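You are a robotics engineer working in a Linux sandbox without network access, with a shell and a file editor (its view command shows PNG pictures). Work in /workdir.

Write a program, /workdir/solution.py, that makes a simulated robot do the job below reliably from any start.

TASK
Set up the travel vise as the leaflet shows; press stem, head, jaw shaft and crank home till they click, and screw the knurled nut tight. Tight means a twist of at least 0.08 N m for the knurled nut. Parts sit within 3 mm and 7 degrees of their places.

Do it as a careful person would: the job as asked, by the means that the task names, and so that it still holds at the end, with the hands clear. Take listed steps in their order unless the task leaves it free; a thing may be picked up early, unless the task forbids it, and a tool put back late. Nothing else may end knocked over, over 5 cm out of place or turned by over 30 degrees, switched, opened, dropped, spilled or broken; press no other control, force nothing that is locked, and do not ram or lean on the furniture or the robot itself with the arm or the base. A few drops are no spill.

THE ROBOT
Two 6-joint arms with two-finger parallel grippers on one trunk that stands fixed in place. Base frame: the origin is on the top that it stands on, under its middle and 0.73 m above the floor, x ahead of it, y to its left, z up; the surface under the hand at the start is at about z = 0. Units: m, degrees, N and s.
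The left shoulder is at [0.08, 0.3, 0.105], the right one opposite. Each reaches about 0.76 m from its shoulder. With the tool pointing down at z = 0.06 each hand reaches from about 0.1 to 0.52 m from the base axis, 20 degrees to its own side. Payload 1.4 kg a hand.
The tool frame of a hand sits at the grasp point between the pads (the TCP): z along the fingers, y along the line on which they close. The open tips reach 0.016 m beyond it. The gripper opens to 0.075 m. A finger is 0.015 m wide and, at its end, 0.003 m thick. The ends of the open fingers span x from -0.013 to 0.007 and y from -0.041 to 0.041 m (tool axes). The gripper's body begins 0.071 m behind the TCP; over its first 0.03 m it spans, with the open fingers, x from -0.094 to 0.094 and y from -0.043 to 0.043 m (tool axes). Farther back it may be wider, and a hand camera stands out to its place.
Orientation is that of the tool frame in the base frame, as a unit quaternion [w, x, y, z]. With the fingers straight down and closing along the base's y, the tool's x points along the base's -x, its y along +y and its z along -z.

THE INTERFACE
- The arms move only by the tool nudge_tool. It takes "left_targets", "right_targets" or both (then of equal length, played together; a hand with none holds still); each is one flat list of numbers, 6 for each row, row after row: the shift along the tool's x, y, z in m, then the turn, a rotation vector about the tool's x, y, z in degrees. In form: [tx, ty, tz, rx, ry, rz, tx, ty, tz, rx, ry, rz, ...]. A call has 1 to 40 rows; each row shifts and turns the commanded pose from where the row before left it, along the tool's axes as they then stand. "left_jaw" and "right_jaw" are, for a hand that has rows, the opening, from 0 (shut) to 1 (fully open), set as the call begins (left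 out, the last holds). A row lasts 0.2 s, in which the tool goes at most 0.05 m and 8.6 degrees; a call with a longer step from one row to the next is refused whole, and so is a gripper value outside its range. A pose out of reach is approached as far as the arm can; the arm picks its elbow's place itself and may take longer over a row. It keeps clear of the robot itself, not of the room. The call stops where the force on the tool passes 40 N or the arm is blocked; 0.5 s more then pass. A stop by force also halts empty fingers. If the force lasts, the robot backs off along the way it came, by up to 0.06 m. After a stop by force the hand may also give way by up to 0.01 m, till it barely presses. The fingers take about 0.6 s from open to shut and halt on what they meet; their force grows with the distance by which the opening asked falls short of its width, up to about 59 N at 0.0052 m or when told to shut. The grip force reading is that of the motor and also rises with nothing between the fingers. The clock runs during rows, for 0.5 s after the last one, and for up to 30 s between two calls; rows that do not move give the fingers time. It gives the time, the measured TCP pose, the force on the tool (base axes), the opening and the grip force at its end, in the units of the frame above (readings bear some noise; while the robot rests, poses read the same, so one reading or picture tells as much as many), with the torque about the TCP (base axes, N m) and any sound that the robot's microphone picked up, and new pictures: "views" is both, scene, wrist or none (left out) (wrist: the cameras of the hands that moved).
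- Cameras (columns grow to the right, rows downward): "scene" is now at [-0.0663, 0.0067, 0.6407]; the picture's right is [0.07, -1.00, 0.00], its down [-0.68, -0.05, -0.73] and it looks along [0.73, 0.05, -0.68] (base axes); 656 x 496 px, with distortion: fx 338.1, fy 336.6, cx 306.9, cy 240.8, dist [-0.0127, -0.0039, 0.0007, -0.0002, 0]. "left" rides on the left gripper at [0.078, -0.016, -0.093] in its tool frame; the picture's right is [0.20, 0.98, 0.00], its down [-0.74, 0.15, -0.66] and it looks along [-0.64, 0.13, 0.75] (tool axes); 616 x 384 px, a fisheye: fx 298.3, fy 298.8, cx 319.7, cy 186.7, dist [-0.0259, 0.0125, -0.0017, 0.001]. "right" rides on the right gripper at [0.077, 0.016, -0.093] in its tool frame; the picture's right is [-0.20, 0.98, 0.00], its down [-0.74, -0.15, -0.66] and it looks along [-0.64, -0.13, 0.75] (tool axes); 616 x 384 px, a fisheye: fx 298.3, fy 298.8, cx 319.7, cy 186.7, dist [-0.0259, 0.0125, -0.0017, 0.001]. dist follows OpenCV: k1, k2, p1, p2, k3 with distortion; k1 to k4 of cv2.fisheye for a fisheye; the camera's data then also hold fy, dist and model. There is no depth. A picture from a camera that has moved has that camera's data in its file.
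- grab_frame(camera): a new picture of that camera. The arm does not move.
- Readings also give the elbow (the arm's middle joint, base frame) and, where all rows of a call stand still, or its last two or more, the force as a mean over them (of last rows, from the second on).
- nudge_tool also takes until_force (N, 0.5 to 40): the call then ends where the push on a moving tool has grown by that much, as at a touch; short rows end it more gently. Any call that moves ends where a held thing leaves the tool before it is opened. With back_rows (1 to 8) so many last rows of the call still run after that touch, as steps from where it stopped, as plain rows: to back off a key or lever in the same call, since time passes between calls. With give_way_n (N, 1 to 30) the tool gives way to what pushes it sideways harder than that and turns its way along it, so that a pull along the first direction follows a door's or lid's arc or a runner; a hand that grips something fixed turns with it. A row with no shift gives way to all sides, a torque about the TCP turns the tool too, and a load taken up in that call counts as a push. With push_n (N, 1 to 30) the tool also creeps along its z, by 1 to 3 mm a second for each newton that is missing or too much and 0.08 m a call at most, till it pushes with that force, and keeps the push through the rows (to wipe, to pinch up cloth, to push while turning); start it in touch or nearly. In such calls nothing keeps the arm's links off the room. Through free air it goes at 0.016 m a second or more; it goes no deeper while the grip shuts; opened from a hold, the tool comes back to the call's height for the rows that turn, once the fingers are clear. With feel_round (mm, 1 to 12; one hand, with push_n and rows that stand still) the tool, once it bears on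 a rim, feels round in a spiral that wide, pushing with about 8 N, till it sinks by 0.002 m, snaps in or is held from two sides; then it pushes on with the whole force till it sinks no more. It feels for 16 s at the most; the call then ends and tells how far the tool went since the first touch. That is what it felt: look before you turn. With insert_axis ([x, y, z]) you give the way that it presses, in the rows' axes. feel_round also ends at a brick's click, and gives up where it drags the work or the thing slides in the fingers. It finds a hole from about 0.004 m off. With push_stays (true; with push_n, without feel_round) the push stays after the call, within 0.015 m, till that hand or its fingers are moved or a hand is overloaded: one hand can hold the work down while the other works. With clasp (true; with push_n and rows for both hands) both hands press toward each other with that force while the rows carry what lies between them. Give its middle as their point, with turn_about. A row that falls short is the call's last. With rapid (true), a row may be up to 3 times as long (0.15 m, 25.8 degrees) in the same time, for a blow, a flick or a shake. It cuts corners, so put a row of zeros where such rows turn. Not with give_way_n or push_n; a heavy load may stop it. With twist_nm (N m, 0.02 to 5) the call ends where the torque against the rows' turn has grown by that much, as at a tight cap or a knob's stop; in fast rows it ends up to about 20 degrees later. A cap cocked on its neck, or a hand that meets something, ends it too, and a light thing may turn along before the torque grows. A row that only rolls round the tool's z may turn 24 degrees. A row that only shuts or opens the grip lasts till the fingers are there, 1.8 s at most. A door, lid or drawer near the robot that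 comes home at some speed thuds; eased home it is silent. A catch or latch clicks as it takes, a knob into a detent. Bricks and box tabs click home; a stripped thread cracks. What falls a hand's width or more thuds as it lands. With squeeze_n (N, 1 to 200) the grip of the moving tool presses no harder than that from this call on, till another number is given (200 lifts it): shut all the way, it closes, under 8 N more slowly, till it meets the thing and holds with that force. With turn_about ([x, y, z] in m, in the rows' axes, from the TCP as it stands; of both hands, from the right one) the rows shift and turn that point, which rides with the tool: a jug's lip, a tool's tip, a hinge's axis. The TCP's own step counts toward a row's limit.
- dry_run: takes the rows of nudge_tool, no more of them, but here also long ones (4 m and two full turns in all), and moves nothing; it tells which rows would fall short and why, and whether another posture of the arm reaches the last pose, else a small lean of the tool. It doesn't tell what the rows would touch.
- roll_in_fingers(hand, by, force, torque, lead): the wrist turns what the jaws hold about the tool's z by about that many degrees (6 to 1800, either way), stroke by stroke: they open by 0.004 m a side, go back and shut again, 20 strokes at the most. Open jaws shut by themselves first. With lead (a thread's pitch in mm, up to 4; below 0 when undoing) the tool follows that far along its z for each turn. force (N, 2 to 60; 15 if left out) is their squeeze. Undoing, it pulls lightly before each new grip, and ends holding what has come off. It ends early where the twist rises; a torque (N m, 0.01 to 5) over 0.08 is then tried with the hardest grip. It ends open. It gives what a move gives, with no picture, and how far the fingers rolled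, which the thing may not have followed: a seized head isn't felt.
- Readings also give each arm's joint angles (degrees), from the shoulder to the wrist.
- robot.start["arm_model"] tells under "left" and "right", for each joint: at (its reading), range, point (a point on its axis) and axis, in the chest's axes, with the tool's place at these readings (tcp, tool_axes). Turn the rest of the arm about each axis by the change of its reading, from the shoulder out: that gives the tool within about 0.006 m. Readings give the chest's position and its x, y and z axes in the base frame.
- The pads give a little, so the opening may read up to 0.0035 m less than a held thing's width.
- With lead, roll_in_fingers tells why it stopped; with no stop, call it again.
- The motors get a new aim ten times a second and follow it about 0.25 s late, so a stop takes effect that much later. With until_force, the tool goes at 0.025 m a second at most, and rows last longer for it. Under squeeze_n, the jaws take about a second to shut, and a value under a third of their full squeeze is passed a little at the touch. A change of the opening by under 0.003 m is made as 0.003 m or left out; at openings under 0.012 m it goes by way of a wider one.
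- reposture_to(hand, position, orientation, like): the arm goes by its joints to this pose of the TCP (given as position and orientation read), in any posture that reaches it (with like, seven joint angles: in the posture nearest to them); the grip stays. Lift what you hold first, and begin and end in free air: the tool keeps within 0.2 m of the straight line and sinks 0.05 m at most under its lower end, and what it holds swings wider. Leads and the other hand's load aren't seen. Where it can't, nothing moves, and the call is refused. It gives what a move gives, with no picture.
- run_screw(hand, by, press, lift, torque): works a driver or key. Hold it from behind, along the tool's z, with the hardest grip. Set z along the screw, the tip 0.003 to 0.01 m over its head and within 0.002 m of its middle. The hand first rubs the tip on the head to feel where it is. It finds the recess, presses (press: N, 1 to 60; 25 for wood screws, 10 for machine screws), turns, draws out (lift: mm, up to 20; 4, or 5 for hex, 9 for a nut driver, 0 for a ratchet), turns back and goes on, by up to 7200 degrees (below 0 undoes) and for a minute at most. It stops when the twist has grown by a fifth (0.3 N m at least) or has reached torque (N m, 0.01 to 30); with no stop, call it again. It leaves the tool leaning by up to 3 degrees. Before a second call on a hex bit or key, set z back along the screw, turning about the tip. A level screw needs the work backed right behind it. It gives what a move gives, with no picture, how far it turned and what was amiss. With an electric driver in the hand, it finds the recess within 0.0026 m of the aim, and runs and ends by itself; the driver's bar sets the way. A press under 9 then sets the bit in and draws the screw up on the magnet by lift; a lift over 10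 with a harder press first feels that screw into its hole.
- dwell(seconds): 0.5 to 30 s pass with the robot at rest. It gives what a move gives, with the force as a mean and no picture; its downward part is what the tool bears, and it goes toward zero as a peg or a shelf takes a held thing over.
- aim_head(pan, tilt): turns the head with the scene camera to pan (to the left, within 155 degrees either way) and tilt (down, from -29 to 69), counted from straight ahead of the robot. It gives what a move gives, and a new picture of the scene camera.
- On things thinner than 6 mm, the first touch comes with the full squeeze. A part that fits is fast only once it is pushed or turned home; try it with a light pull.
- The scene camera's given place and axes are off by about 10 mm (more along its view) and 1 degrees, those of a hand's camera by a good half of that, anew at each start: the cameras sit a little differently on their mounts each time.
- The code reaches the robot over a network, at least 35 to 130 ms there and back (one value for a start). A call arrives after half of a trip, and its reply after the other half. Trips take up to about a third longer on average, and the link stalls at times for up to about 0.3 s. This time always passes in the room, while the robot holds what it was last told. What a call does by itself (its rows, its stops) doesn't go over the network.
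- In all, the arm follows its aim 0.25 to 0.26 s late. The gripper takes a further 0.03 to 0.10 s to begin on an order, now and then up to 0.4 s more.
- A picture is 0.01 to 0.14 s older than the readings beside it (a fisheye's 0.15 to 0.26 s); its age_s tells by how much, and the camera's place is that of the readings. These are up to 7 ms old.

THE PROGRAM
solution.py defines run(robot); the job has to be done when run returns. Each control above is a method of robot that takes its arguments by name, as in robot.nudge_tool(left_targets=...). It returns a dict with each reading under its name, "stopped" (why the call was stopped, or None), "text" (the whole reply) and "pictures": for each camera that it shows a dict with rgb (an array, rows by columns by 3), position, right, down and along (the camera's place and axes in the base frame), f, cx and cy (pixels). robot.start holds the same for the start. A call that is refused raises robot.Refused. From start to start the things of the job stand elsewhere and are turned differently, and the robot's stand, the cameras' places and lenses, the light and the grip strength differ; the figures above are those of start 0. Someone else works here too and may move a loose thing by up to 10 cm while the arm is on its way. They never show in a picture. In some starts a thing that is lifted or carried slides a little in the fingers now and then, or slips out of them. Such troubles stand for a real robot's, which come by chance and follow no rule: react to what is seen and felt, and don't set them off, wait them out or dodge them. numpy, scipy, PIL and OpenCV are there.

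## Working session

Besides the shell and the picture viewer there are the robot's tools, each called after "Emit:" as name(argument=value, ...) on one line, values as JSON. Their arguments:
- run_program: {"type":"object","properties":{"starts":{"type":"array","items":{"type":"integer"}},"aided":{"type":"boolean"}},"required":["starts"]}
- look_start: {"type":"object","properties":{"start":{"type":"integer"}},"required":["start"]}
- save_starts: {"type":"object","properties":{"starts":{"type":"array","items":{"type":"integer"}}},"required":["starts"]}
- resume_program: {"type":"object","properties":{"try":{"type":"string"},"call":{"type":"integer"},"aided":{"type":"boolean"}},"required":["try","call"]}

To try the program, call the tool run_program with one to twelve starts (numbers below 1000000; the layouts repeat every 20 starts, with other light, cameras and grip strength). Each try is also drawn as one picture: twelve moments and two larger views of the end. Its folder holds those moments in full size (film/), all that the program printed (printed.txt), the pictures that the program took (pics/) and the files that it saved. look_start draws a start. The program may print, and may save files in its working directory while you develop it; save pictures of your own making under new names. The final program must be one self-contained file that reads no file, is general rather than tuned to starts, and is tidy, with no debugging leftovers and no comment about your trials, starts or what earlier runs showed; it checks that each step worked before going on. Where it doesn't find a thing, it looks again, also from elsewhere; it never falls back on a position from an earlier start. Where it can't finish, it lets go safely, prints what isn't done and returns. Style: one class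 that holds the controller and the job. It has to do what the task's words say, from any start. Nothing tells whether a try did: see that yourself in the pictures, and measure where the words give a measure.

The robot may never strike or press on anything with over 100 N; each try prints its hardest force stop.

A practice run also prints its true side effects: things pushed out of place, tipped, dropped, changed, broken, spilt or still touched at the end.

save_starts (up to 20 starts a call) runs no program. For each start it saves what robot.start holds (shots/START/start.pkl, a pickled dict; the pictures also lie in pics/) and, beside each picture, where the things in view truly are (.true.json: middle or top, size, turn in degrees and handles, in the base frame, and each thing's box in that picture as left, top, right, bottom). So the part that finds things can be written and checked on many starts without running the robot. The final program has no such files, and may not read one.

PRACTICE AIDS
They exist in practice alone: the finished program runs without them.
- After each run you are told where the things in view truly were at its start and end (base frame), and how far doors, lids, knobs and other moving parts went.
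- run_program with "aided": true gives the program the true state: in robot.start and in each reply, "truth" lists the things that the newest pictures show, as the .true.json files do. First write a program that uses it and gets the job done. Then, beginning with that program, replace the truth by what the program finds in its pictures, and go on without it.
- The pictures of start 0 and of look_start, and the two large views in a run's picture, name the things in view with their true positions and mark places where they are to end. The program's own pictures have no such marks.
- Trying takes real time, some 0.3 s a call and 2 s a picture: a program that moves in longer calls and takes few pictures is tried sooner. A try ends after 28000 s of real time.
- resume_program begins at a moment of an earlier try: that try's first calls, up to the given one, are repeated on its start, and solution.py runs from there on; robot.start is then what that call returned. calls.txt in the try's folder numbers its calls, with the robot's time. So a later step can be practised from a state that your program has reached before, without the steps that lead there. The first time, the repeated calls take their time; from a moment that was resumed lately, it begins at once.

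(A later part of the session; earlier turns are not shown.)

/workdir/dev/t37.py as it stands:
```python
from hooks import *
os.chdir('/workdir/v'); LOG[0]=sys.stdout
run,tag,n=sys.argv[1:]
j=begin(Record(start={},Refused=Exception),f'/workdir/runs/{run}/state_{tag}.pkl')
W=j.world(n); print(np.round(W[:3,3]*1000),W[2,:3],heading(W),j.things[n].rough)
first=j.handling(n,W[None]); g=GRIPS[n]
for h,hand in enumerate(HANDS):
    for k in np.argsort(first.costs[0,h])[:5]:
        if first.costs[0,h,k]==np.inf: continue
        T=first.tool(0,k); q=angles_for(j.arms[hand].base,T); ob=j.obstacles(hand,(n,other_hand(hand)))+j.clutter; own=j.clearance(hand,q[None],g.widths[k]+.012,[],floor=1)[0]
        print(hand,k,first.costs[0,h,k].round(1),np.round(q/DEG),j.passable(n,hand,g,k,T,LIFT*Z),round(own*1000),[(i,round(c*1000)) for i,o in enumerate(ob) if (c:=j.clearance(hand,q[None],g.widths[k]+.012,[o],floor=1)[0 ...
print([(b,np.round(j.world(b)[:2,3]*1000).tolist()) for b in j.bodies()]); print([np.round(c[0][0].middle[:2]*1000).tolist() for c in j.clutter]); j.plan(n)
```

Emit:
run_program(starts=[48,49,50,51,52,53,54,55,56,57,58,59], aided=true)

```text
start 48: the program ran to its end; ended at 1997 s after 1422 calls; force stops 0; side effects: none; picture: runs/054_start48/film.png
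truly, at the start (base frame, m): vise pedestal middle [0.43, -0.117, 0.016], turned 46.0 degrees; brass sleeve middle [0.404, -0.243, 0.018], turned -12.0 degrees; bobbin rest middle [0.278, -0.329, 0.023], turned -78.0 degrees; sight screen middle [0.495, -0.361, 0.033], turned -24.0 degrees; square stem middle [0.485, 0.12, 0.06], turned -90.0 degrees; vise head middle [0.303, 0.141, 0.011], turned -11.0 degrees; jaw shaft middle [0.305, -0.08, 0.024], turned 90.0 degrees; rotary crank middle [0.552, 0.2, 0.008], turned -114.0 degrees; knurled nut middle [0.214, -0.015, 0.007], turned -163.0 degrees; sun gear middle [0.39, 0.265, 0.021], turned -80.0 degrees; planet gear middle [0.405, 0.34, 0.006], turned -44.0 degrees; planet gear middle [0.475, 0.275, 0.006], turned -67.0 degrees; crank knob middle [0.318, 0.262, 0.01], turned -90.0 degrees; crank arm middle [0.314, 0.347, 0.009], turned -102.0 degrees; planet gear middle [0.485, 0.355, 0.006], turned -90.0 degrees; pin cap middle [0.303, 0.44, 0.006], turned -90.0 degrees
truly, at the end (base frame, m): vise pedestal middle [0.196, -0.09, 0.016], turned -78.0 degrees; brass sleeve middle [0.189, -0.056, 0.05], turned 100.0 degrees; bobbin rest middle [0.202, -0.119, 0.089], turned -79.0 degrees; sight screen middle [0.219, -0.108, 0.113], turned -79.0 degrees; square stem middle [0.189, -0.056, 0.066], turned -169.0 degrees; vise head middle [0.189, -0.056, 0.129], turned -82.0 degrees; jaw shaft middle [0.194, -0.088, 0.134], turned -172.0 degrees; rotary crank middle [0.184, -0.023, 0.12], turned 42.0 degrees; knurled nut middle [0.189, -0.056, 0.151], turned -41.0 degrees; pin cap middle [0.303, 0.44, 0.006], turned -90.0 degrees; crank arm middle [0.314, 0.347, 0.009], turned -102.0 degrees; pin cap middle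 [0.299, 0.495, 0.006], turned -90.0 degrees; crank knob middle [0.318, 0.262, 0.01], turned -90.0 degrees; planet gear middle [0.405, 0.34, 0.006], turned -44.0 degrees; sun gear middle [0.39, 0.265, 0.021], turned -80.0 degrees; gear base middle [0.41, 0.49, 0.018], turned -90.0 degrees
the pedestal is in place
the stem is in place
the sleeve is in place
trouble: dropped
the rest is in place
trouble: dropped
the screen is in place
trouble: dropped
the head is in place
trouble: dropped
the shaft is in place
the crank is in place
the nut is in place
the vise is set up

start 49: the program ran to its end; ended at 193 s after 99 calls; force stops 0; side effects: none; picture: runs/054_start49/film.png
truly, at the start (base frame, m): vise pedestal middle [0.301, 0.178, 0.016], turned 144.0 degrees; brass sleeve middle [0.411, 0.047, 0.018], turned -69.0 degrees; bobbin rest middle [0.202, -0.222, 0.023], turned 30.0 degrees; sight screen middle [0.512, -0.342, 0.033], turned 72.0 degrees; square stem middle [0.485, 0.17, 0.06], turned -90.0 degrees; vise head middle [0.506, 0.241, 0.011], turned -67.0 degrees; jaw shaft middle [0.305, -0.03, 0.024], turned 90.0 degrees; rotary crank middle [0.472, 0.101, 0.008], turned -120.0 degrees; knurled nut middle [0.391, -0.116, 0.007], turned 144.0 degrees; sun gear middle [0.39, 0.315, 0.021], turned -80.0 degrees; crank knob middle [0.318, 0.312, 0.01], turned -90.0 degrees; planet gear middle [0.475, 0.325, 0.006], turned -67.0 degrees; planet gear middle [0.405, 0.39, 0.006], turned -44.0 degrees; crank arm middle [0.314, 0.397, 0.009], turned -102.0 degrees; planet gear middle [0.485, 0.405, 0.006], turned -90.0 degrees; pin cap middle [0.303, 0.49, 0.006], turned -90.0 degrees
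truly, at the end (base frame, m): vise pedestal middle [0.283, 0.032, 0.037], turned 1.0 degrees; brass sleeve middle [0.411, 0.047, 0.018], turned -69.0 degrees; bobbin rest middle [0.424, -0.052, 0.023], turned -30.0 degrees; sight screen middle [0.512, -0.342, 0.033], turned 72.0 degrees; square stem middle [0.485, 0.17, 0.06], turned -90.0 degrees; vise head middle [0.506, 0.241, 0.011], turned -67.0 degrees; jaw shaft middle [0.309, -0.025, 0.029], turned -170.0 degrees; rotary crank middle [0.472, 0.101, 0.008], turned -120.0 degrees; knurled nut middle [0.391, -0.116, 0.007], turned 144.0 degrees; crank arm middle [0.314, 0.397, 0.009], turned -102.0 degrees; crank knob middle [0.318, 0.312, 0.01], turned -90.0 degrees; pin cap middle [0.303, 0.49, 0.006], turned -90.0 degrees; sun gear middle [0.39, 0.315, 0.021], turned -80.0 degrees; planet gear middle [0.405, 0.39, 0.006], turned -44.0 degrees; pin cap middle [0.299, 0.545, 0.006], turned -90.0 degrees; gear base middle [0.41, 0.54, 0.018], turned -90.0 degrees
trouble: dropped
trouble: the pedestal lies where no hand can get at it
trouble: the pedestal lies where no hand can get at it
trouble: the pedestal lies where no hand can get at it
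trouble: the pedestal lies where no hand can get at it
trouble: the pedestal lies where no hand can get at it
trouble: the pedestal lies where no hand can get at it
trouble: the pedestal lies where no hand can get at it
trouble: the pedestal lies where no hand can get at it
trouble: the pedestal lies where no hand can get at it
not done: pedestal, stem, sleeve, rest, screen, head, shaft, crank, nut

start 50: the program ran to its end; ended at 1632 s after 1238 calls; force stops 0; side effects: none; picture: runs/054_start50/film.png
truly, at the start (base frame, m): vise pedestal middle [0.4, -0.058, 0.016], turned -96.0 degrees; brass sleeve middle [0.329, 0.105, 0.018], turned 116.0 degrees; bobbin rest middle [0.188, -0.095, 0.023], turned -87.0 degrees; sight screen middle [0.409, -0.256, 0.033], turned 129.0 degrees; square stem middle [0.485, 0.17, 0.06], turned -90.0 degrees; vise head middle [0.5, 0.049, 0.011], turned -46.0 degrees; jaw shaft middle [0.305, -0.03, 0.024], turned 90.0 degrees; rotary crank middle [0.284, 0.188, 0.008], turned -81.0 degrees; knurled nut middle [0.425, 0.132, 0.007], turned -173.0 degrees; sun gear middle [0.39, 0.315, 0.021], turned -80.0 degrees; crank knob middle [0.318, 0.312, 0.01], turned -90.0 degrees; planet gear middle [0.475, 0.325, 0.006], turned -67.0 degrees; planet gear middle [0.405, 0.39, 0.006], turned -44.0 degrees; crank arm middle [0.314, 0.397, 0.009], turned -102.0 degrees; planet gear middle [0.485, 0.405, 0.006], turned -90.0 degrees; pin cap middle [0.303, 0.49, 0.006], turned -90.0 degrees
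truly, at the end (base frame, m): vise pedestal middle [0.184, -0.097, 0.016], turned -76.0 degrees; brass sleeve middle [0.176, -0.063, 0.05], turned -76.0 degrees; bobbin rest middle [0.191, -0.125, 0.089], turned -77.0 degrees; sight screen middle [0.208, -0.113, 0.113], turned -77.0 degrees; vise head middle [0.176, -0.063, 0.129], turned -79.0 degrees; jaw shaft middle [0.182, -0.094, 0.134], turned 152.0 degrees; rotary crank middle [0.17, -0.03, 0.12], turned 22.0 degrees; knurled nut middle [0.176, -0.063, 0.151], turned 165.0 degrees; crank arm middle [0.314, 0.397, 0.009], turned -102.0 degrees; crank knob middle [0.318, 0.312, 0.01], turned -90.0 degrees; pin cap middle [0.303, 0.49, 0.006], turned -90.0 degrees; sun gear middle [0.39, 0.315, 0.021], turned -80.0 degrees; pin cap middle [0.299, 0.545, 0.006], turned -90.0 degrees; planet gear middle [0.405, 0.39, 0.006], turned -44.0 degrees; gear base middle [0.41, 0.54, 0.018], turned -90.0 degrees; planet gear middle [0.485, 0.405, 0.006], turned -90.0 degrees
trouble: dropped
the pedestal is in place
the stem is in place
trouble: dropped
the sleeve is in place
the rest is in place
trouble: dropped
the screen is in place
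trouble: dropped
the head is in place
the shaft is in place
the crank is in place
the nut is in place
the vise is set up

start 51: the program ran to its end; ended at 1474 s after 989 calls; force stops 0; side effects: none; picture: runs/054_start51/film.png
truly, at the start (base frame, m): vise pedestal middle [0.404, -0.166, 0.016], turned 89.0 degrees; brass sleeve middle [0.479, -0.255, 0.018], turned 107.0 degrees; bobbin rest middle [0.207, -0.088, 0.023], turned 22.0 degrees; sight screen middle [0.381, -0.377, 0.033], turned -33.0 degrees; square stem middle [0.485, 0.07, 0.06], turned -90.0 degrees; vise head middle [0.465, -0.017, 0.011], turned -89.0 degrees; jaw shaft middle [0.305, -0.13, 0.024], turned 90.0 degrees; rotary crank middle [0.409, 0.1, 0.008], turned 29.0 degrees; knurled nut middle [0.349, -0.029, 0.007], turned 157.0 degrees; planet gear middle [0.405, 0.29, 0.006], turned -44.0 degrees; sun gear middle [0.39, 0.215, 0.021], turned -80.0 degrees; crank arm middle [0.314, 0.297, 0.009], turned -102.0 degrees; planet gear middle [0.485, 0.305, 0.006], turned -90.0 degrees; planet gear middle [0.475, 0.225, 0.006], turned -67.0 degrees; crank knob middle [0.318, 0.212, 0.01], turned -90.0 degrees; pin cap middle [0.303, 0.39, 0.006], turned -90.0 degrees
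truly, at the end (base frame, m): vise pedestal middle [0.184, -0.094, 0.016], turned -70.0 degrees; brass sleeve middle [0.172, -0.061, 0.05], turned -160.0 degrees; bobbin rest middle [0.194, -0.121, 0.089], turned -70.0 degrees; sight screen middle [0.209, -0.107, 0.113], turned -70.0 degrees; square stem middle [0.172, -0.061, 0.066], turned -160.0 degrees; vise head middle [0.172, -0.061, 0.129], turned -71.0 degrees; jaw shaft middle [0.182, -0.092, 0.134], turned -159.0 degrees; rotary crank middle [0.161, -0.03, 0.121], turned 55.0 degrees; knurled nut middle [0.158, -0.038, 0.017], turned 80.0 degrees; pin cap middle [0.303, 0.39, 0.006], turned -90.0 degrees; pin cap middle [0.299, 0.445, 0.006], turned -90.0 degrees; crank arm middle [0.314, 0.297, 0.009], turned -102.0 degrees; gear base middle [0.41, 0.44, 0.018], turned -90.0 degrees; planet gear middle [0.405, 0.29, 0.006], turned -44.0 degrees; crank knob middle [0.318, 0.212, 0.01], turned -90.0 degrees; sun gear middle [0.39, 0.215, 0.021], turned -80.0 degrees
trouble: dropped
the pedestal is in place
the stem is in place
the sleeve is in place
the rest is in place
the screen is in place
the head is in place
trouble: dropped
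trouble: stopped in row 1 (right hand): the held thing left the tool; the commanded pose is now the measured one
the shaft is in place
trouble: dropped
the crank is in place
trouble: dropped
trouble: the nut lies where no hand can get at it
trouble: the nut lies where no hand can get at it
trouble: the nut lies where no hand can get at it
trouble: the nut lies where no hand can get at it
trouble: the nut lies where no hand can get at it
trouble: the nut lies where no hand can get at it
trouble: the nut lies where no hand can get at it
trouble: the nut lies where no hand can get at it
trouble: the nut lies where no hand can get at it
not done: nut

start 52: the program ran to its end; ended at 2544 s after 2092 calls; force stops 0; side effects: none; picture: runs/054_start52/film.png
truly, at the start (base frame, m): vise pedestal middle [0.419, -0.216, 0.016], turned 138.0 degrees; brass sleeve middle [0.44, 0.035, 0.018], turned -139.0 degrees; bobbin rest middle [0.245, -0.36, 0.023], turned -105.0 degrees; sight screen middle [0.443, -0.441, 0.033], turned 156.0 degrees; square stem middle [0.485, -0.03, 0.06], turned -90.0 degrees; vise head middle [0.226, -0.173, 0.011], turned 175.0 degrees; jaw shaft middle [0.305, -0.23, 0.024], turned 90.0 degrees; rotary crank middle [0.252, -0.031, 0.008], turned 78.0 degrees; knurled nut middle [0.586, 0.026, 0.007], turned -75.0 degrees; gear base middle [0.41, 0.34, 0.018], turned -90.0 degrees; pin cap middle [0.303, 0.29, 0.006], turned -90.0 degrees; planet gear middle [0.405, 0.19, 0.006], turned -44.0 degrees; pin cap middle [0.299, 0.345, 0.006], turned -90.0 degrees; planet gear middle [0.485, 0.205, 0.006], turned -90.0 degrees; crank arm middle [0.314, 0.197, 0.009], turned -102.0 degrees; sun gear middle [0.39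, 0.115, 0.021], turned -80.0 degrees
truly, at the end (base frame, m): vise pedestal middle [0.194, -0.092, 0.016], turned -75.0 degrees; brass sleeve middle [0.185, -0.059, 0.05], turned -165.0 degrees; bobbin rest middle [0.201, -0.121, 0.089], turned -75.0 degrees; sight screen middle [0.218, -0.109, 0.113], turned -76.0 degrees; vise head middle [0.185, -0.059, 0.129], turned -75.0 degrees; jaw shaft middle [0.305, -0.251, 0.022], turned -90.0 degrees; rotary crank middle [0.321, -0.006, 0.012], turned -150.0 degrees; knurled nut middle [0.586, 0.026, 0.007], turned -75.0 degrees; pin cap middle [0.299, 0.345, 0.006], turned -90.0 degrees; pin cap middle [0.303, 0.29, 0.006], turned -90.0 degrees; planet carrier middle [0.328, 0.508, 0.004], turned -65.0 degrees; gear base middle [0.41, 0.34, 0.018], turned -90.0 degrees; crank arm middle [0.314, 0.197, 0.009], turned -102.0 degrees; ring gear middle [0.45, 0.53, 0.006], turned -76.0 degrees; planet gear middle [0.405, 0.19, 0.006], turned -44.0 degrees; crank knob middle [0.318, 0.112, 0.01], turned -90.0 degrees
the pedestal is in place
trouble: dropped
the stem is in place
trouble: dropped
the sleeve is in place
trouble: dropped
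the rest is in place
trouble: dropped
the screen is in place
the head is in place
trouble: the shaft was not found
trouble: the shaft could not be taken
trouble: the shaft could not be taken
trouble: the shaft could not be taken
trouble: the shaft could not be taken
trouble: the shaft could not be taken
trouble: the shaft could not be taken
trouble: the shaft could not be taken
trouble: the shaft could not be taken
trouble: the shaft could not be taken
not done: shaft, crank, nut

start 53: the program ran to its end; ended at 1680 s after 1209 calls; force stops 0; side effects: none; picture: runs/054_start53/film.png
truly, at the start (base frame, m): vise pedestal middle [0.128, -0.008, 0.016], turned 77.0 degrees; brass sleeve middle [0.303, -0.043, 0.018], turned -54.0 degrees; bobbin rest middle [0.378, -0.267, 0.023], turned -89.0 degrees; sight screen middle [0.403, -0.03, 0.033], turned -140.0 degrees; square stem middle [0.435, 0.22, 0.06], turned -90.0 degrees; vise head middle [0.331, 0.101, 0.011], turned -163.0 degrees; jaw shaft middle [0.255, 0.02, 0.024], turned 90.0 degrees; rotary crank middle [0.223, 0.193, 0.008], turned 39.0 degrees; knurled nut middle [0.16, 0.099, 0.007], turned -81.0 degrees; sun gear middle [0.34, 0.365, 0.021], turned -80.0 degrees; planet gear middle [0.425, 0.375, 0.006], turned -67.0 degrees; crank knob middle [0.268, 0.362, 0.01], turned -90.0 degrees; planet gear middle [0.355, 0.44, 0.006], turned -44.0 degrees; planet gear middle [0.435, 0.455, 0.006], turned -90.0 degrees; crank arm middle [0.264, 0.447, 0.009], turned -102.0 degrees; pin cap middle [0.253, 0.54, 0.006], turned -90.0 degrees
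truly, at the end (base frame, m): vise pedestal middle [0.186, -0.095, 0.016], turned -81.0 degrees; brass sleeve middle [0.181, -0.061, 0.05], turned 9.0 degrees; bobbin rest middle [0.191, -0.124, 0.089], turned -81.0 degrees; sight screen middle [0.208, -0.114, 0.113], turned -81.0 degrees; square stem middle [0.181, -0.061, 0.066], turned -171.0 degrees; vise head middle [0.181, -0.061, 0.129], turned -83.0 degrees; jaw shaft middle [0.185, -0.092, 0.134], turned 7.0 degrees; rotary crank middle [0.177, -0.028, 0.12], turned -19.0 degrees; knurled nut middle [0.181, -0.061, 0.151], turned 57.0 degrees; crank knob middle [0.268, 0.362, 0.01], turned -90.0 degrees; crank arm middle [0.264, 0.447, 0.009], turned -102.0 degrees; sun gear middle [0.34, 0.365, 0.021], turned -80.0 degrees; planet gear middle [0.355, 0.44, 0.006], turned -44.0 degrees; pin cap middle [0.253, 0.54, 0.006], turned -90.0 degrees; planet gear middle [0.425, 0.375, 0.006], turned -67.0 degrees; pin cap middle [0.249, 0.595, 0.006], turned -90.0 degrees
the pedestal is in place
the stem is in place
the sleeve is in place
the rest is in place
the screen is in place
trouble: dropped
the head is in place
trouble: dropped
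the shaft is in place
trouble: dropped
the crank is in place
trouble: dropped
trouble: a pose was out of reach
the nut is in place
the vise is set up

start 54: the program ran to its end; ended at 1759 s after 1232 calls; force stops 0; side effects: none; picture: runs/054_start54/film.png
truly, at the start (base frame, m): vise pedestal middle [0.448, -0.023, 0.016], turned -113.0 degrees; brass sleeve middle [0.405, 0.152, 0.018], turned 141.0 degrees; bobbin rest middle [0.222, -0.148, 0.023], turned -110.0 degrees; sight screen middle [0.448, -0.229, 0.033], turned -109.0 degrees; square stem middle [0.485, 0.17, 0.06], turned -90.0 degrees; vise head middle [0.293, 0.209, 0.011], turned 25.0 degrees; jaw shaft middle [0.305, -0.03, 0.024], turned 90.0 degrees; rotary crank middle [0.374, 0.207, 0.008], turned -165.0 degrees; knurled nut middle [0.172, -0.031, 0.007], turned -33.0 degrees; sun gear middle [0.39, 0.315, 0.021], turned -80.0 degrees; crank knob middle [0.318, 0.312, 0.01], turned -90.0 degrees; planet gear middle [0.475, 0.325, 0.006], turned -67.0 degrees; planet gear middle [0.405, 0.39, 0.006], turned -44.0 degrees; crank arm middle [0.314, 0.397, 0.009], turned -102.0 degrees; planet gear middle [0.485, 0.405, 0.006], turned -90.0 degrees; pin cap middle [0.303, 0.49, 0.006], turned -90.0 degrees
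truly, at the end (base frame, m): vise pedestal middle [0.196, -0.092, 0.016], turned -76.0 degrees; brass sleeve middle [0.187, -0.058, 0.05], turned -75.0 degrees; bobbin rest middle [0.203, -0.12, 0.089], turned -76.0 degrees; sight screen middle [0.22, -0.108, 0.113], turned -76.0 degrees; square stem middle [0.187, -0.058, 0.066], turned 14.0 degrees; vise head middle [0.187, -0.058, 0.129], turned -78.0 degrees; jaw shaft middle [0.194, -0.09, 0.134], turned 14.0 degrees; rotary crank middle [0.18, -0.026, 0.12], turned -179.0 degrees; knurled nut middle [0.188, -0.059, 0.151], turned 105.0 degrees; crank arm middle [0.314, 0.397, 0.009], turned -102.0 degrees; crank knob middle [0.318, 0.312, 0.01], turned -90.0 degrees; pin cap middle [0.303, 0.49, 0.006], turned -90.0 degrees; sun gear middle [0.39, 0.315, 0.021], turned -80.0 degrees; planet gear middle [0.405, 0.39, 0.006], turned -44.0 degrees; pin cap middle [0.299, 0.545, 0.006], turned -90.0 degrees; gear base middle [0.41, 0.54, 0.018], turned -90.0 degrees
trouble: dropped
trouble: dropped
the pedestal is in place
trouble: dropped
the stem is in place
trouble: dropped
trouble: the left arm found no clear way
the sleeve is in place
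the rest is in place
the screen is in place
the head is in place
the shaft is in place
the crank is in place
the nut is in place
the vise is set up

start 55: the program ran to its end; ended at 1722 s after 1260 calls; force stops 0; side effects: none; picture: runs/054_start55/film.png
truly, at the start (base frame, m): vise pedestal middle [0.446, -0.103, 0.016], turned -96.0 degrees; brass sleeve middle [0.427, 0.056, 0.018], turned 149.0 degrees; bobbin rest middle [0.454, -0.46, 0.023], turned -14.0 degrees; sight screen middle [0.319, -0.324, 0.033], turned 177.0 degrees; square stem middle [0.485, 0.07, 0.06], turned -90.0 degrees; vise head middle [0.537, 0.161, 0.011], turned 172.0 degrees; jaw shaft middle [0.305, -0.13, 0.024], turned 90.0 degrees; rotary crank middle [0.312, 0.003, 0.008], turned 137.0 degrees; knurled nut middle [0.293, -0.235, 0.007], turned 69.0 degrees; planet gear middle [0.405, 0.29, 0.006], turned -44.0 degrees; sun gear middle [0.39, 0.215, 0.021], turned -80.0 degrees; crank arm middle [0.314, 0.297, 0.009], turned -102.0 degrees; planet gear middle [0.485, 0.305, 0.006], turned -90.0 degrees; planet gear middle [0.475, 0.225, 0.006], turned -67.0 degrees; crank knob middle [0.318, 0.212, 0.01], turned -90.0 degrees; pin cap middle [0.303, 0.39, 0.006], turned -90.0 degrees
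truly, at the end (base frame, m): vise pedestal middle [0.204, -0.101, 0.016], turned -77.0 degrees; brass sleeve middle [0.196, -0.067, 0.05], turned 102.0 degrees; bobbin rest middle [0.211, -0.13, 0.089], turned -77.0 degrees; sight screen middle [0.228, -0.118, 0.113], turned -77.0 degrees; vise head middle [0.196, -0.067, 0.129], turned -79.0 degrees; jaw shaft middle [0.202, -0.099, 0.134], turned -169.0 degrees; rotary crank middle [0.19, -0.035, 0.12], turned 10.0 degrees; knurled nut middle [0.196, -0.067, 0.151], turned -21.0 degrees; pin cap middle [0.303, 0.39, 0.006], turned -90.0 degrees; pin cap middle [0.299, 0.445, 0.006], turned -90.0 degrees; crank arm middle [0.314, 0.297, 0.009], turned -102.0 degrees; gear base middle [0.41, 0.44, 0.018], turned -90.0 degrees; planet gear middle [0.405, 0.29, 0.006], turned -44.0 degrees; crank knob middle [0.318, 0.212, 0.01], turned -90.0 degrees; sun gear middle [0.39, 0.215, 0.021], turned -80.0 degrees; planet carrier middle [0.328, 0.608, 0.004], turned -65.0 degrees
the pedestal is in place
the stem is in place
the sleeve is in place
the rest is in place
trouble: dropped
the screen is in place
trouble: dropped
the head is in place
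trouble: dropped
the shaft is in place
trouble: dropped
the crank is in place
the nut is in place
the vise is set up

start 56: the program ran to its end; ended at 602 s after 377 calls; force stops 2, the hardest at 44 N; side effects: none; picture: runs/054_start56/film.png
truly, at the start (base frame, m): vise pedestal middle [0.377, 0.035, 0.016], turned 9.0 degrees; brass sleeve middle [0.39, 0.148, 0.018], turned -37.0 degrees; bobbin rest middle [0.239, -0.158, 0.023], turned -28.0 degrees; sight screen middle [0.455, -0.286, 0.033], turned -3.0 degrees; square stem middle [0.435, 0.22, 0.06], turned -90.0 degrees; vise head middle [0.307, 0.179, 0.011], turned -124.0 degrees; jaw shaft middle [0.255, 0.02, 0.024], turned 90.0 degrees; rotary crank middle [0.181, 0.038, 0.008], turned 157.0 degrees; knurled nut middle [0.417, -0.156, 0.007], turned -146.0 degrees; sun gear middle [0.34, 0.365, 0.021], turned -80.0 degrees; planet gear middle [0.425, 0.375, 0.006], turned -67.0 degrees; crank knob middle [0.268, 0.362, 0.01], turned -90.0 degrees; planet gear middle [0.355, 0.44, 0.006], turned -44.0 degrees; planet gear middle [0.435, 0.455, 0.006], turned -90.0 degrees; crank arm middle [0.264, 0.447, 0.009], turned -102.0 degrees; pin cap middle [0.253, 0.54, 0.006], turned -90.0 degrees
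truly, at the end (base frame, m): vise pedestal middle [0.187, -0.095, 0.016], turned -77.0 degrees; brass sleeve middle [0.076, -0.039, 0.011], turned 79.0 degrees; bobbin rest middle [0.161, 0.142, 0.023], turned -3.0 degrees; sight screen middle [0.455, -0.286, 0.033], turned -3.0 degrees; square stem middle [0.18, -0.061, 0.066], turned -168.0 degrees; vise head middle [0.307, 0.179, 0.011], turned -124.0 degrees; jaw shaft middle [0.255, 0.02, 0.024], turned 90.0 degrees; rotary crank middle [0.159, 0.193, 0.012], turned 153.0 degrees; knurled nut middle [0.417, -0.156, 0.007], turned -146.0 degrees; crank knob middle [0.268, 0.362, 0.01], turned -90.0 degrees; crank arm middle [0.264, 0.447, 0.009], turned -102.0 degrees; sun gear middle [0.34, 0.365, 0.021], turned -80.0 degrees; planet gear middle [0.355, 0.44, 0.006], turned -44.0 degrees; pin cap middle [0.253, 0.54, 0.006], turned -90.0 degrees; planet gear middle [0.425, 0.375, 0.006], turned -67.0 degrees; planet gear middle [0.435, 0.455, 0.006], turned -90.0 degrees
trouble: dropped
the pedestal is in place
trouble: dropped
trouble: stopped in row 1 (right hand): the force on the tool passed its limit at 44 N (the readings are from after the stop) (hand on the robot's body); the commanded pose is now the measured one
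trouble: stopped in row 1 (right hand): the force on the tool passed its limit at 42 N (the readings are from after the stop) (hand on the robot's body); the commanded pose is now the measured one
trouble: stopped in row 6 (right hand): the held thing left the tool; the commanded pose is now the measured one
the stem is in place
trouble: stopped in row 6 (left hand): the held thing left the tool; the commanded pose is now the measured one
trouble: dropped
trouble: the sleeve lies where no hand can get at it
trouble: the sleeve lies where no hand can get at it
trouble: the sleeve lies where no hand can get at it
trouble: the sleeve lies where no hand can get at it
trouble: the sleeve lies where no hand can get at it
trouble: the sleeve lies where no hand can get at it
trouble: the sleeve lies where no hand can get at it
trouble: the sleeve lies where no hand can get at it
not done: sleeve, rest, screen, head, shaft, crank, nut

start 57: the program ran to its end; ended at 1653 s after 1246 calls; force stops 0; side effects: none; picture: runs/054_start57/film.png
truly, at the start (base frame, m): vise pedestal middle [0.421, -0.026, 0.016], turned -101.0 degrees; brass sleeve middle [0.469, -0.151, 0.018], turned 152.0 degrees; bobbin rest middle [0.243, -0.192, 0.023], turned -8.0 degrees; sight screen middle [0.423, -0.267, 0.033], turned 52.0 degrees; square stem middle [0.485, 0.17, 0.06], turned -90.0 degrees; vise head middle [0.518, -0.068, 0.011], turned -84.0 degrees; jaw shaft middle [0.305, -0.03, 0.024], turned 90.0 degrees; rotary crank middle [0.227, 0.027, 0.008], turned 155.0 degrees; knurled nut middle [0.182, -0.027, 0.007], turned -71.0 degrees; sun gear middle [0.39, 0.315, 0.021], turned -80.0 degrees; crank knob middle [0.318, 0.312, 0.01], turned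 -90.0 degrees; planet gear middle [0.475, 0.325, 0.006], turned -67.0 degrees; planet gear middle [0.405, 0.39, 0.006], turned -44.0 degrees; crank arm middle [0.314, 0.397, 0.009], turned -102.0 degrees; planet gear middle [0.485, 0.405, 0.006], turned -90.0 degrees; pin cap middle [0.303, 0.49, 0.006], turned -90.0 degrees
truly, at the end (base frame, m): vise pedestal middle [0.192, -0.092, 0.016], turned -76.0 degrees; brass sleeve middle [0.184, -0.058, 0.05], turned -165.0 degrees; bobbin rest middle [0.2, -0.12, 0.089], turned -76.0 degrees; sight screen middle [0.216, -0.108, 0.113], turned -76.0 degrees; vise head middle [0.184, -0.058, 0.129], turned -78.0 degrees; jaw shaft middle [0.191, -0.089, 0.134], turned 12.0 degrees; rotary crank middle [0.177, -0.026, 0.12], turned 38.0 degrees; knurled nut middle [0.184, -0.058, 0.151], turned 32.0 degrees; crank arm middle [0.314, 0.397, 0.009], turned -102.0 degrees; crank knob middle [0.318, 0.312, 0.01], turned -90.0 degrees; pin cap middle [0.303, 0.49, 0.006], turned -90.0 degrees; sun gear middle [0.39, 0.315, 0.021], turned -80.0 degrees; planet gear middle [0.405, 0.39, 0.006], turned -44.0 degrees; pin cap middle [0.299, 0.545, 0.006], turned -90.0 degrees; gear base middle [0.41, 0.54, 0.018], turned -90.0 degrees; planet gear middle [0.475, 0.325, 0.006], turned -67.0 degrees
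trouble: stopped in row 7 (right hand): the held thing left the tool; the commanded pose is now the measured one
the pedestal is in place
the stem is in place
the sleeve is in place
the rest is in place
trouble: dropped
the screen is in place
trouble: dropped
the head is in place
trouble: dropped
the shaft is in place
the crank is in place
the nut is in place
the vise is set up

start 58: the program ran to its end; ended at 1858 s after 1302 calls; force stops 0; side effects: none; picture: runs/054_start58/film.png
truly, at the start (base frame, m): vise pedestal middle [0.438, -0.356, 0.016], turned -107.0 degrees; brass sleeve middle [0.361, -0.09, 0.018], turned -112.0 degrees; bobbin rest middle [0.195, -0.435, 0.023], turned -97.0 degrees; sight screen middle [0.415, -0.551, 0.033], turned -178.0 degrees; square stem middle [0.485, -0.13, 0.06], turned -90.0 degrees; vise head middle [0.395, -0.148, 0.011], turned 163.0 degrees; jaw shaft middle [0.305, -0.33, 0.024], turned 90.0 degrees; rotary crank middle [0.317, -0.215, 0.008], turned -39.0 degrees; knurled nut middle [0.47, -0.206, 0.007], turned -112.0 degrees; gear base middle [0.41, 0.24, 0.018], turned -90.0 degrees; pin cap middle [0.299, 0.245, 0.006], turned -90.0 degrees; planet carrier middle [0.328, 0.408, 0.004], turned -65.0 degrees; pin cap middle [0.303, 0.19, 0.006], turned -90.0 degrees; ring gear middle [0.45, 0.43, 0.006], turned -76.0 degrees; planet gear middle [0.405, 0.09, 0.006], turned -44.0 degrees; planet gear middle [0.485, 0.105, 0.006], turned -90.0 degrees
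truly, at the end (base frame, m): vise pedestal middle [0.187, -0.093, 0.016], turned -78.0 degrees; brass sleeve middle [0.18, -0.059, 0.05], turned -168.0 degrees; bobbin rest middle [0.192, -0.122, 0.089], turned -80.0 degrees; sight screen middle [0.209, -0.111, 0.113], turned -80.0 degrees; square stem middle [0.18, -0.059, 0.066], turned -170.0 degrees; vise head middle [0.18, -0.059, 0.129], turned -82.0 degrees; jaw shaft middle [0.184, -0.091, 0.134], turned -172.0 degrees; rotary crank middle [0.176, -0.026, 0.12], turned -171.0 degrees; knurled nut middle [0.18, -0.059, 0.151], turned 42.0 degrees; planet carrier middle [0.328, 0.408, 0.004], turned -65.0 degrees; pin cap middle [0.299, 0.245, 0.006], turned -90.0 degrees; ring gear middle [0.45, 0.43, 0.006], turned -76.0 degrees; pin cap middle [0.303, 0.19, 0.006], turned -90.0 degrees; gear base middle [0.411, 0.24, 0.018], turned -90.0 degrees; crank arm middle [0.314, 0.097, 0.009], turned -102.0 degrees; travel vise leaflet middle [0.63, -0.367, 0.133], turned -90.0 degrees
trouble: dropped
trouble: dropped
the pedestal is in place
trouble: dropped
the stem is in place
the sleeve is in place
the rest is in place
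the screen is in place
the head is in place
the shaft is in place
the crank is in place
trouble: dropped
the nut is in place
the vise is set up

start 59: the program ran to its end; ended at 1980 s after 1346 calls; force stops 0; side effects: none; picture: runs/054_start59/film.png
truly, at the start (base frame, m): vise pedestal middle [0.333, 0.21, 0.016], turned -17.0 degrees; brass sleeve middle [0.474, 0.162, 0.018], turned 68.0 degrees; bobbin rest middle [0.235, -0.132, 0.023], turned 14.0 degrees; sight screen middle [0.428, -0.136, 0.033], turned 3.0 degrees; square stem middle [0.485, 0.22, 0.06], turned -90.0 degrees; vise head middle [0.568, 0.297, 0.011], turned -27.0 degrees; jaw shaft middle [0.305, 0.02, 0.024], turned 90.0 degrees; rotary crank middle [0.484, 0.319, 0.008], turned 168.0 degrees; knurled nut middle [0.353, -0.003, 0.007], turned 36.0 degrees; sun gear middle [0.39, 0.365, 0.021], turned -80.0 degrees; crank knob middle [0.318, 0.362, 0.01], turned -90.0 degrees; planet gear middle [0.475, 0.375, 0.006], turned -67.0 degrees; planet gear middle [0.405, 0.44, 0.006], turned -44.0 degrees; crank arm middle [0.314, 0.447, 0.009], turned -102.0 degrees; planet gear middle [0.485, 0.455, 0.006], turned -90.0 degrees; pin cap middle [0.303, 0.54, 0.006], turned -90.0 degrees
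truly, at the end (base frame, m): vise pedestal middle [0.198, -0.092, 0.016], turned -75.0 degrees; brass sleeve middle [0.189, -0.058, 0.05], turned -166.0 degrees; bobbin rest middle [0.206, -0.12, 0.089], turned -75.0 degrees; sight screen middle [0.223, -0.108, 0.113], turned -75.0 degrees; vise head middle [0.189, -0.058, 0.129], turned -76.0 degrees; jaw shaft middle [0.197, -0.089, 0.134], turned 13.0 degrees; rotary crank middle [0.181, -0.026, 0.12], turned -139.0 degrees; knurled nut middle [0.189, -0.058, 0.151], turned -16.0 degrees; crank knob middle [0.318, 0.362, 0.01], turned -90.0 degrees; crank arm middle [0.314, 0.447, 0.009], turned -102.0 degrees; sun gear middle [0.39, 0.365, 0.021], turned -80.0 degrees; pin cap middle [0.303, 0.54, 0.006], turned -90.0 degrees; planet gear middle [0.405, 0.44, 0.006], turned -44.0 degrees; pin cap middle [0.299, 0.595, 0.006], turned -90.0 degrees; planet gear middle [0.475, 0.375, 0.006], turned -67.0 degrees; planet gear middle [0.485, 0.455, 0.006], turned -90.0 degrees
trouble: dropped
trouble: stopped in row 6 (left hand): the held thing left the tool; the commanded pose is now the measured one
trouble: stopped in row 6 (left hand): the held thing left the tool; the commanded pose is now the measured one
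the pedestal is in place
the stem is in place
trouble: dropped
the sleeve is in place
the rest is in place
trouble: dropped
the screen is in place
trouble: dropped
the head is in place
trouble: stopped in row 6 (right hand): the held thing left the tool; the commanded pose is now the measured one
the shaft is in place
trouble: stopped in row 12 (left hand): the held thing left the tool; the commanded pose is now the measured one
the crank is in place
the nut is in place
the vise is set up
```

```bash
cd /workdir; python dev/sum.py 054 | grep -A14 "start49\|start51\|start52\|start56" | cut -c1-330 | grep -v "lies where\|^ *NONE *$\|^ *$" | head -60
```

```text
054_start49 NONE R> L
   !! forced drop pedestal [237.  28.  74.]
   !! 78 dropped follow < travel < put < set_pedestal
   ??????? perchT NONE
--
054_start51 ? =overvi(2); ?? L> L> R
   !! forced drop pedestal [ 332. -130.   74.]
   !! 65 dropped follow < travel < put < set_pedestal
   ??????? perchT L =set_pe(127); L 18N [T0.1] =stem(75); R [T-0.9] =sleeve(82); L [T-0.8] =rest(68); R [T0.7] =screen(55); L> L> L seek 18N [T-0.6] =head(133); R
   !! forced drop shaft [ 205. -142.  150.]
   !! 565 dropped follow < travel < insert < insert < mount
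   ?? perchT NONE
   !! 593 stopped in row 1 (right hand): the held thing left the tool drive < set_jaw < set_jaw < haul < fetch < mount
    NONE R> R seek 18N [T0.2] =shaft(243); R>
   !! forced drop crank [330.  75.  45.]
   !! 807 dropped follow < travel < put < fetch < mount
    L> L 18N [T-1.4] =crank(164); R
--
054_start52 L> R> R =set_pe(108); R
   !! forced drop stem [258. -42.  61.]
   !! 132 dropped follow < travel < insert < insert < mount
    L seek [T4.4] L 18N [T0.5] =stem(140); L
   !! forced drop sleeve [333.  -5. 133.]
    THUD
   !! 272 dropped follow < travel < insert < insert < mount
    L> R high206 [T-0.8] =sleeve(141); R
   !! forced drop rest [ 273. -223.  135.]
    THUD
   !! 409 dropped follow < travel < insert < insert < mount
    R> L> L~ [T-1.4] =rest(150); R
   !! forced drop screen [ 479. -442.   87.]
--
054_start56 L> high262 L> L
   !! forced drop pedestal [350.  30.  54.]
   !! 89 dropped follow < travel < put < set_pedestal
    R =set_pe(128); L
   !! forced drop stem [190. -58.  52.]
   !! 147 dropped follow < travel < insert < insert < mount
    R
   !! 167 stopped in row 1 (right hand): the force on the tool passed its limit at 44 N (the readings are from after the stop) (hand on the robot's body) drive < glide < settle
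    R
   !! 177 stopped in row 1 (right hand): the force on the tool passed its limit at 42 N (the readings are from after the stop) (hand on the robot's body) drive < glide < settle
    R
   !! 192 stopped in row 6 (right hand): the held thing left the tool drive < glide < pick < fetch < mount
    R> R [T2.7] L 22N [T0.2] =stem(197); L
```

```bash
cd /workdir; cat > dev/lastpic.py <<'E'
import cv2,glob,numpy as np,sys
ims=[]
for it in sys.argv[1:]:
    r,*n=it.split(':'); f=sorted(glob.glob(f'/workdir/runs/{r}/o{int(n[0]):03d}_*.jpg'))[0] if n else max((x for x in glob.glob(f'/workdir/runs/{r}/o*.jpg') if 'scene' not in x),key=lambda x:int(x.split('/o')[-1].split('_')[0]))
    im=cv2.resize(cv2.imread(f),(800,499),interpolation=cv2.INTER_AREA); cv2.putText(im,f'{r} {f.split("/")[-1]}',(5,20),0,.7,(0,255,255),2); ims.append(im)
if len(ims)%2: ims.append(ims[0]*0)
cv2.imwrite('/workdir/v/a.jpg',np.vstack([np.hstack(ims[i:i+2]) for i in range(0,len(ims),2)]))
E
python dev/lastpic.py 054_start49 054_start51 054_start52 054_start56
```

```text
(no output)
```

View /workdir/v/a.jpg

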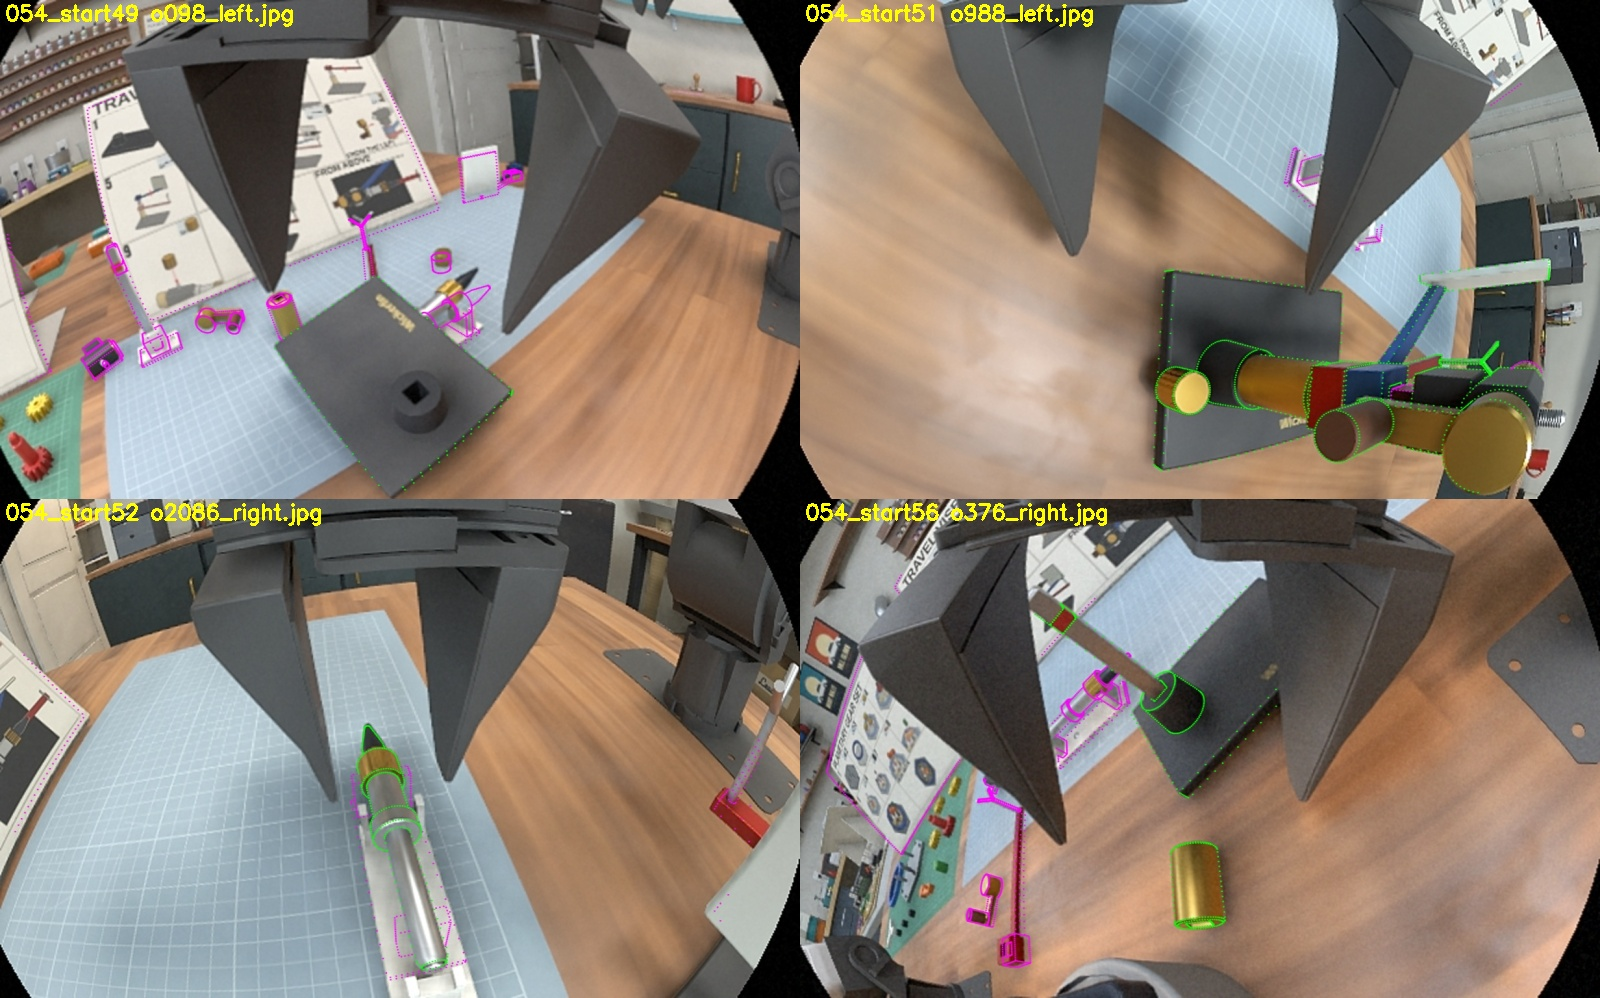

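```bash
cd /workdir/dev; python t37.py 054_start49 t99 pedestal; python t37.py 054_start51 t989 nut | cut -c1-200; python t37.py 054_start56 t377 sleeve| cut -c1-200; cd ..; grep -n "shaft was not found" -A28 runs/054_start52/log.txt | cut -c1-180; sed -n '/forced drop stem/,+26p' runs/054_start56/log.txt | cut -c1-200
```

```text
334:TROUBLE 976 the shaft was not found find < fetch < mount
335-== checkpoint t976 call 976 t 1392.5 offs [[0.5, 0.2, 0.6, 0.2, -0.4, -1.5], [-0.5, 0.6, -0.7, 0.8, -0.8, 0.4]]
336- look 978 r scre 77 d0.9,0.2; rest 78; head 77  
337- spot 980 scene shaft False None  1.7s
338- spot 981 scene shaft True shaf 62 d11.0,1.0 at [299.8, -249.0, 23.6] yaw -84.2 err [-5.2, 2.0, 1.6] tyaw -90.0 tilt 90 2.7s
339- look 983 r scre 79 d1.2,0.2  
340- spot 983 right shaft True shaf 64 d8.0,7.3 at [306.3, -251.1, 19.8] yaw -91.1 err [1.3, -0.1, -2.2] tyaw -90.0 tilt 90 0.9s
341-PLAN shaft right grip 29 seat 0 cost 0.2 open 38 q [-0.0, -2.0, 129.0, 53.0, 62.0, -89.0] -> [47.0, -17.0, 114.0, 65.0, 66.0, -54.0] [191.0, -78.0, 135.0] [0.01 0.   1.  ] 0.0s
342- look 986 r shaf 68 d2.0,3.0  
343- look 988 r shaf 69 d0.7,0.6  
344- jaw 992 right 0 -> 24.8 54.6
345- look 996 r   
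346- spot 996 right shaft True shaf 75 d1.1,0.5 at [305.3, -250.3, 20.4] yaw -88.7 err [0.3, 0.7, -1.6] tyaw -90.0 tilt 90 0.8s
347-PLAN shaft right grip 29 seat 0 cost 0.4 open 38 q [-2.0, -1.0, 127.0, 55.0, 59.0, -94.0] -> [47.0, -17.0, 114.0, 65.0, 66.0, -54.0] [191.0, -78.0, 135.0] [0.01 0.   1.  ] 0.0s
348- look 1001 r shaf 66 d0.8,0.4  
349- look 1005 r shaf 66 d0.9,0.2  
350- jaw 1008 right 0 -> 24.8 55.3
351- look 1012 r   
352- spot 1012 right shaft True shaf 75 at [305.2, -250.0, 20.5] yaw -88.7 err [0.2, 1.0, -1.5] tyaw -90.0 tilt 90 0.7s
353-PLAN shaft right grip 29 seat 0 cost 0.3 open 38 q [-2.0, -1.0, 127.0, 55.0, 59.0, -94.0] -> [47.0, -17.0, 114.0, 65.0, 66.0, -54.0] [191.0, -78.0, 135.0] [0.01 0.   1.  ] 0.0s
354- look 1016 r shaf 67 d0.6,0.4  
355- look 1019 r shaf 66 d0.9,0.1  
356- jaw 1027 right 0 -> 24.8 54.8
357- look 1031 r   
358- spot 1031 right shaft True shaf 72 d0.5,0.1 at [305.1, -249.8, 20.4] yaw -88.7 err [0.1, 1.2, -1.6] tyaw -90.0 tilt 90 0.6s
359-PLAN shaft right grip 29 seat 0 cost 0.4 open 38 q [-2.0, -0.0, 127.0, 56.0, 59.0, -94.0] -> [47.0, -17.0, 114.0, 65.0, 66.0, -54.0] [191.0, -78.0, 135.0] [0.01 0.   1.  ] 0.0s
360- look 1034 r shaf 65  
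361- look 1036 r shaf 67 d0.7,0.1  
362- jaw 1040 right 0 -> 24.8 54.7
TROUBLE forced drop stem [190. -58.  52.]
 jaw 147 left 0 -> 0.0 43.6
TROUBLE 147 dropped follow < travel < insert < insert < mount
== checkpoint t147 call 147 t 224.1 offs [[-0.0, 0.1, -0.1, -1.5, 0.1, 0.4], [-1.0, 0.8, 0.1, 0.1, 1.7, 1.6]]
 look 151 r pede 91 d11.5,2.3  
 spot 153 scene stem True stem 87 d0.9,3.3 at [106.8, -58.0, 4.4] yaw 132.9 err [7.8, -1.0, -0.6] tyaw -40.0 tilt 90 0.4s
 look 155 r pede 88 d3.4,0.7  
 spot 155 right stem True stem 83 d7.0,3.0 at [100.8, -54.3, 5.0] yaw 178.9 err [1.8, 2.7, -0.0] tyaw -40.0 tilt 90 0.7s
PLAN stem right grip 552 seat 0 cost 5.3 open 26 q [121.0, -23.0, 159.0, 35.0, 119.0, -110.0] -> [33.0, -25.0, 139.0, 37.0, 34.0, -55.0] [182.0, -62.0, 11.0] [-0.01 -0.02  1.  ] 0.3s
 settle 157 160 [0.7, -0.1, 0.3, 0.7, -2.8, -1.2]
 look 161 r stem 94 d8.1,2.8; pede 92 d0.9,0.6  
 look 163 r stem 93 d1.3,0.7; pede 92  
   # 167 nudge_tool stopped in row 1 (right hand): the force on the tool passed its limit at 44 N (the readings are from after the stop) (hand on the robot's body); the commanded pose is now the measu
TROUBLE 167 stopped in row 1 (right hand): the force on the tool passed its limit at 44 N (the readings are from after the stop) (hand on the robot's body); the commanded pose is now the measured one 
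== checkpoint t167 call 167 t 263.2 offs [[-0.4, -0.0, 0.0, -1.5, 0.2, 0.4], [-1.9, 0.6, 0.1, 1.1, 0.0, 1.2]]
PLAN stem right grip 552 seat 0 cost 7.3 open 22 q [121.0, -23.0, 161.0, 31.0, 119.0, -108.0] -> [33.0, -26.0, 140.0, 36.0, 34.0, -55.0] [181.0, -61.0, 11.0] [-0.02 -0.01  1.  ] 0.4s
 look 171 r stem 94 d2.8,1.1; pede 93 d0.9,0.4  
 look 174 r stem 93; pede 92  
   # 177 nudge_tool stopped in row 1 (right hand): the force on the tool passed its limit at 42 N (the readings are from after the stop) (hand on the robot's body); the commanded pose is now the measu
TROUBLE 177 stopped in row 1 (right hand): the force on the tool passed its limit at 42 N (the readings are from after the stop) (hand on the robot's body); the commanded pose is now the measured one 
== checkpoint t177 call 177 t 271.8 offs [[-0.5, -0.0, 0.0, -1.5, 0.2, 0.4], [-2.0, 0.5, 0.2, 1.1, -0.0, 1.0]]
PLAN stem right grip 527 seat 0 cost 5.2 open 22 q [104.0, -29.0, 157.0, 25.0, 122.0, 50.0] -> [23.0, -19.0, 146.0, 43.0, 39.0, 103.0] [180.0, -61.0, 11.0] [-0.03 -0.01  1.  ] 0.4s
 look 181 r stem 64 d5.3,0.5; pede 77 d2.9,0.8  
 look 183 r stem 62 d1.2,0.1; pede 75  
 jaw 191 right 0 -> 8.7 57.3
   # 192 nudge_tool stopped in row 6 (right hand): the held thing left the tool; the commanded pose is now the measured one stopped in row 6 (right hand): the held thing left the tool; the commanded p
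TROUBLE 192 stopped in row 6 (right hand): the held thing left the tool; the commanded pose is now the measured one drive < glide < pick < fetch < mountTraceback (most recent call last):
  File "/workdir/dev/t37.py", line 4, in <module>
    j=begin(Record(start={},Refused=Exception),f'/workdir/runs/{run}/state_{tag}.pkl')
  File "/workdir/dev/hooks.py", line 142, in begin
    n,d=pickle.load(open(state,'rb')); j=Dev.__new__(Dev); j.__dict__.update(d); j.robot=Spy(robot,n)
                    ~~~~^^^^^^^^^^^^
FileNotFoundError: [Errno 2] No such file or directory: '/workdir/runs/054_start49/state_t99.pkl'
Traceback (most recent call last):
  File "/workdir/dev/t37.py", line 4, in <module>
    j=begin(Record(start={},Refused=Exception),f'/workdir/runs/{run}/state_{tag}.pkl')
  File "/workdir/dev/hooks.py", line 142, in begin
    n,d=pickle.load(open(state,'rb')); j=Dev.__new__(Dev); j.__dict__.update(d); j.robot=Spy(robot,n)
                    ~~~~^^^^^^^^^^^^
FileNotFoundError: [Errno 2] No such file or directory: '/workdir/runs/054_start51/state_t989.pkl'
Traceback (most recent call last):
  File "/workdir/dev/t37.py", line 4, in <module>
    j=begin(Record(start={},Refused=Exception),f'/workdir/runs/{run}/state_{tag}.pkl')
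  File "/workdir/dev/hooks.py", line 142, in begin
    n,d=pickle.load(open(state,'rb')); j=Dev.__new__(Dev); j.__dict__.update(d); j.robot=Spy(robot,n)
                    ~~~~^^^^^^^^^^^^
FileNotFoundError: [Errno 2] No such file or directory: '/workdir/runs/054_start56/state_t377.pkl'
```

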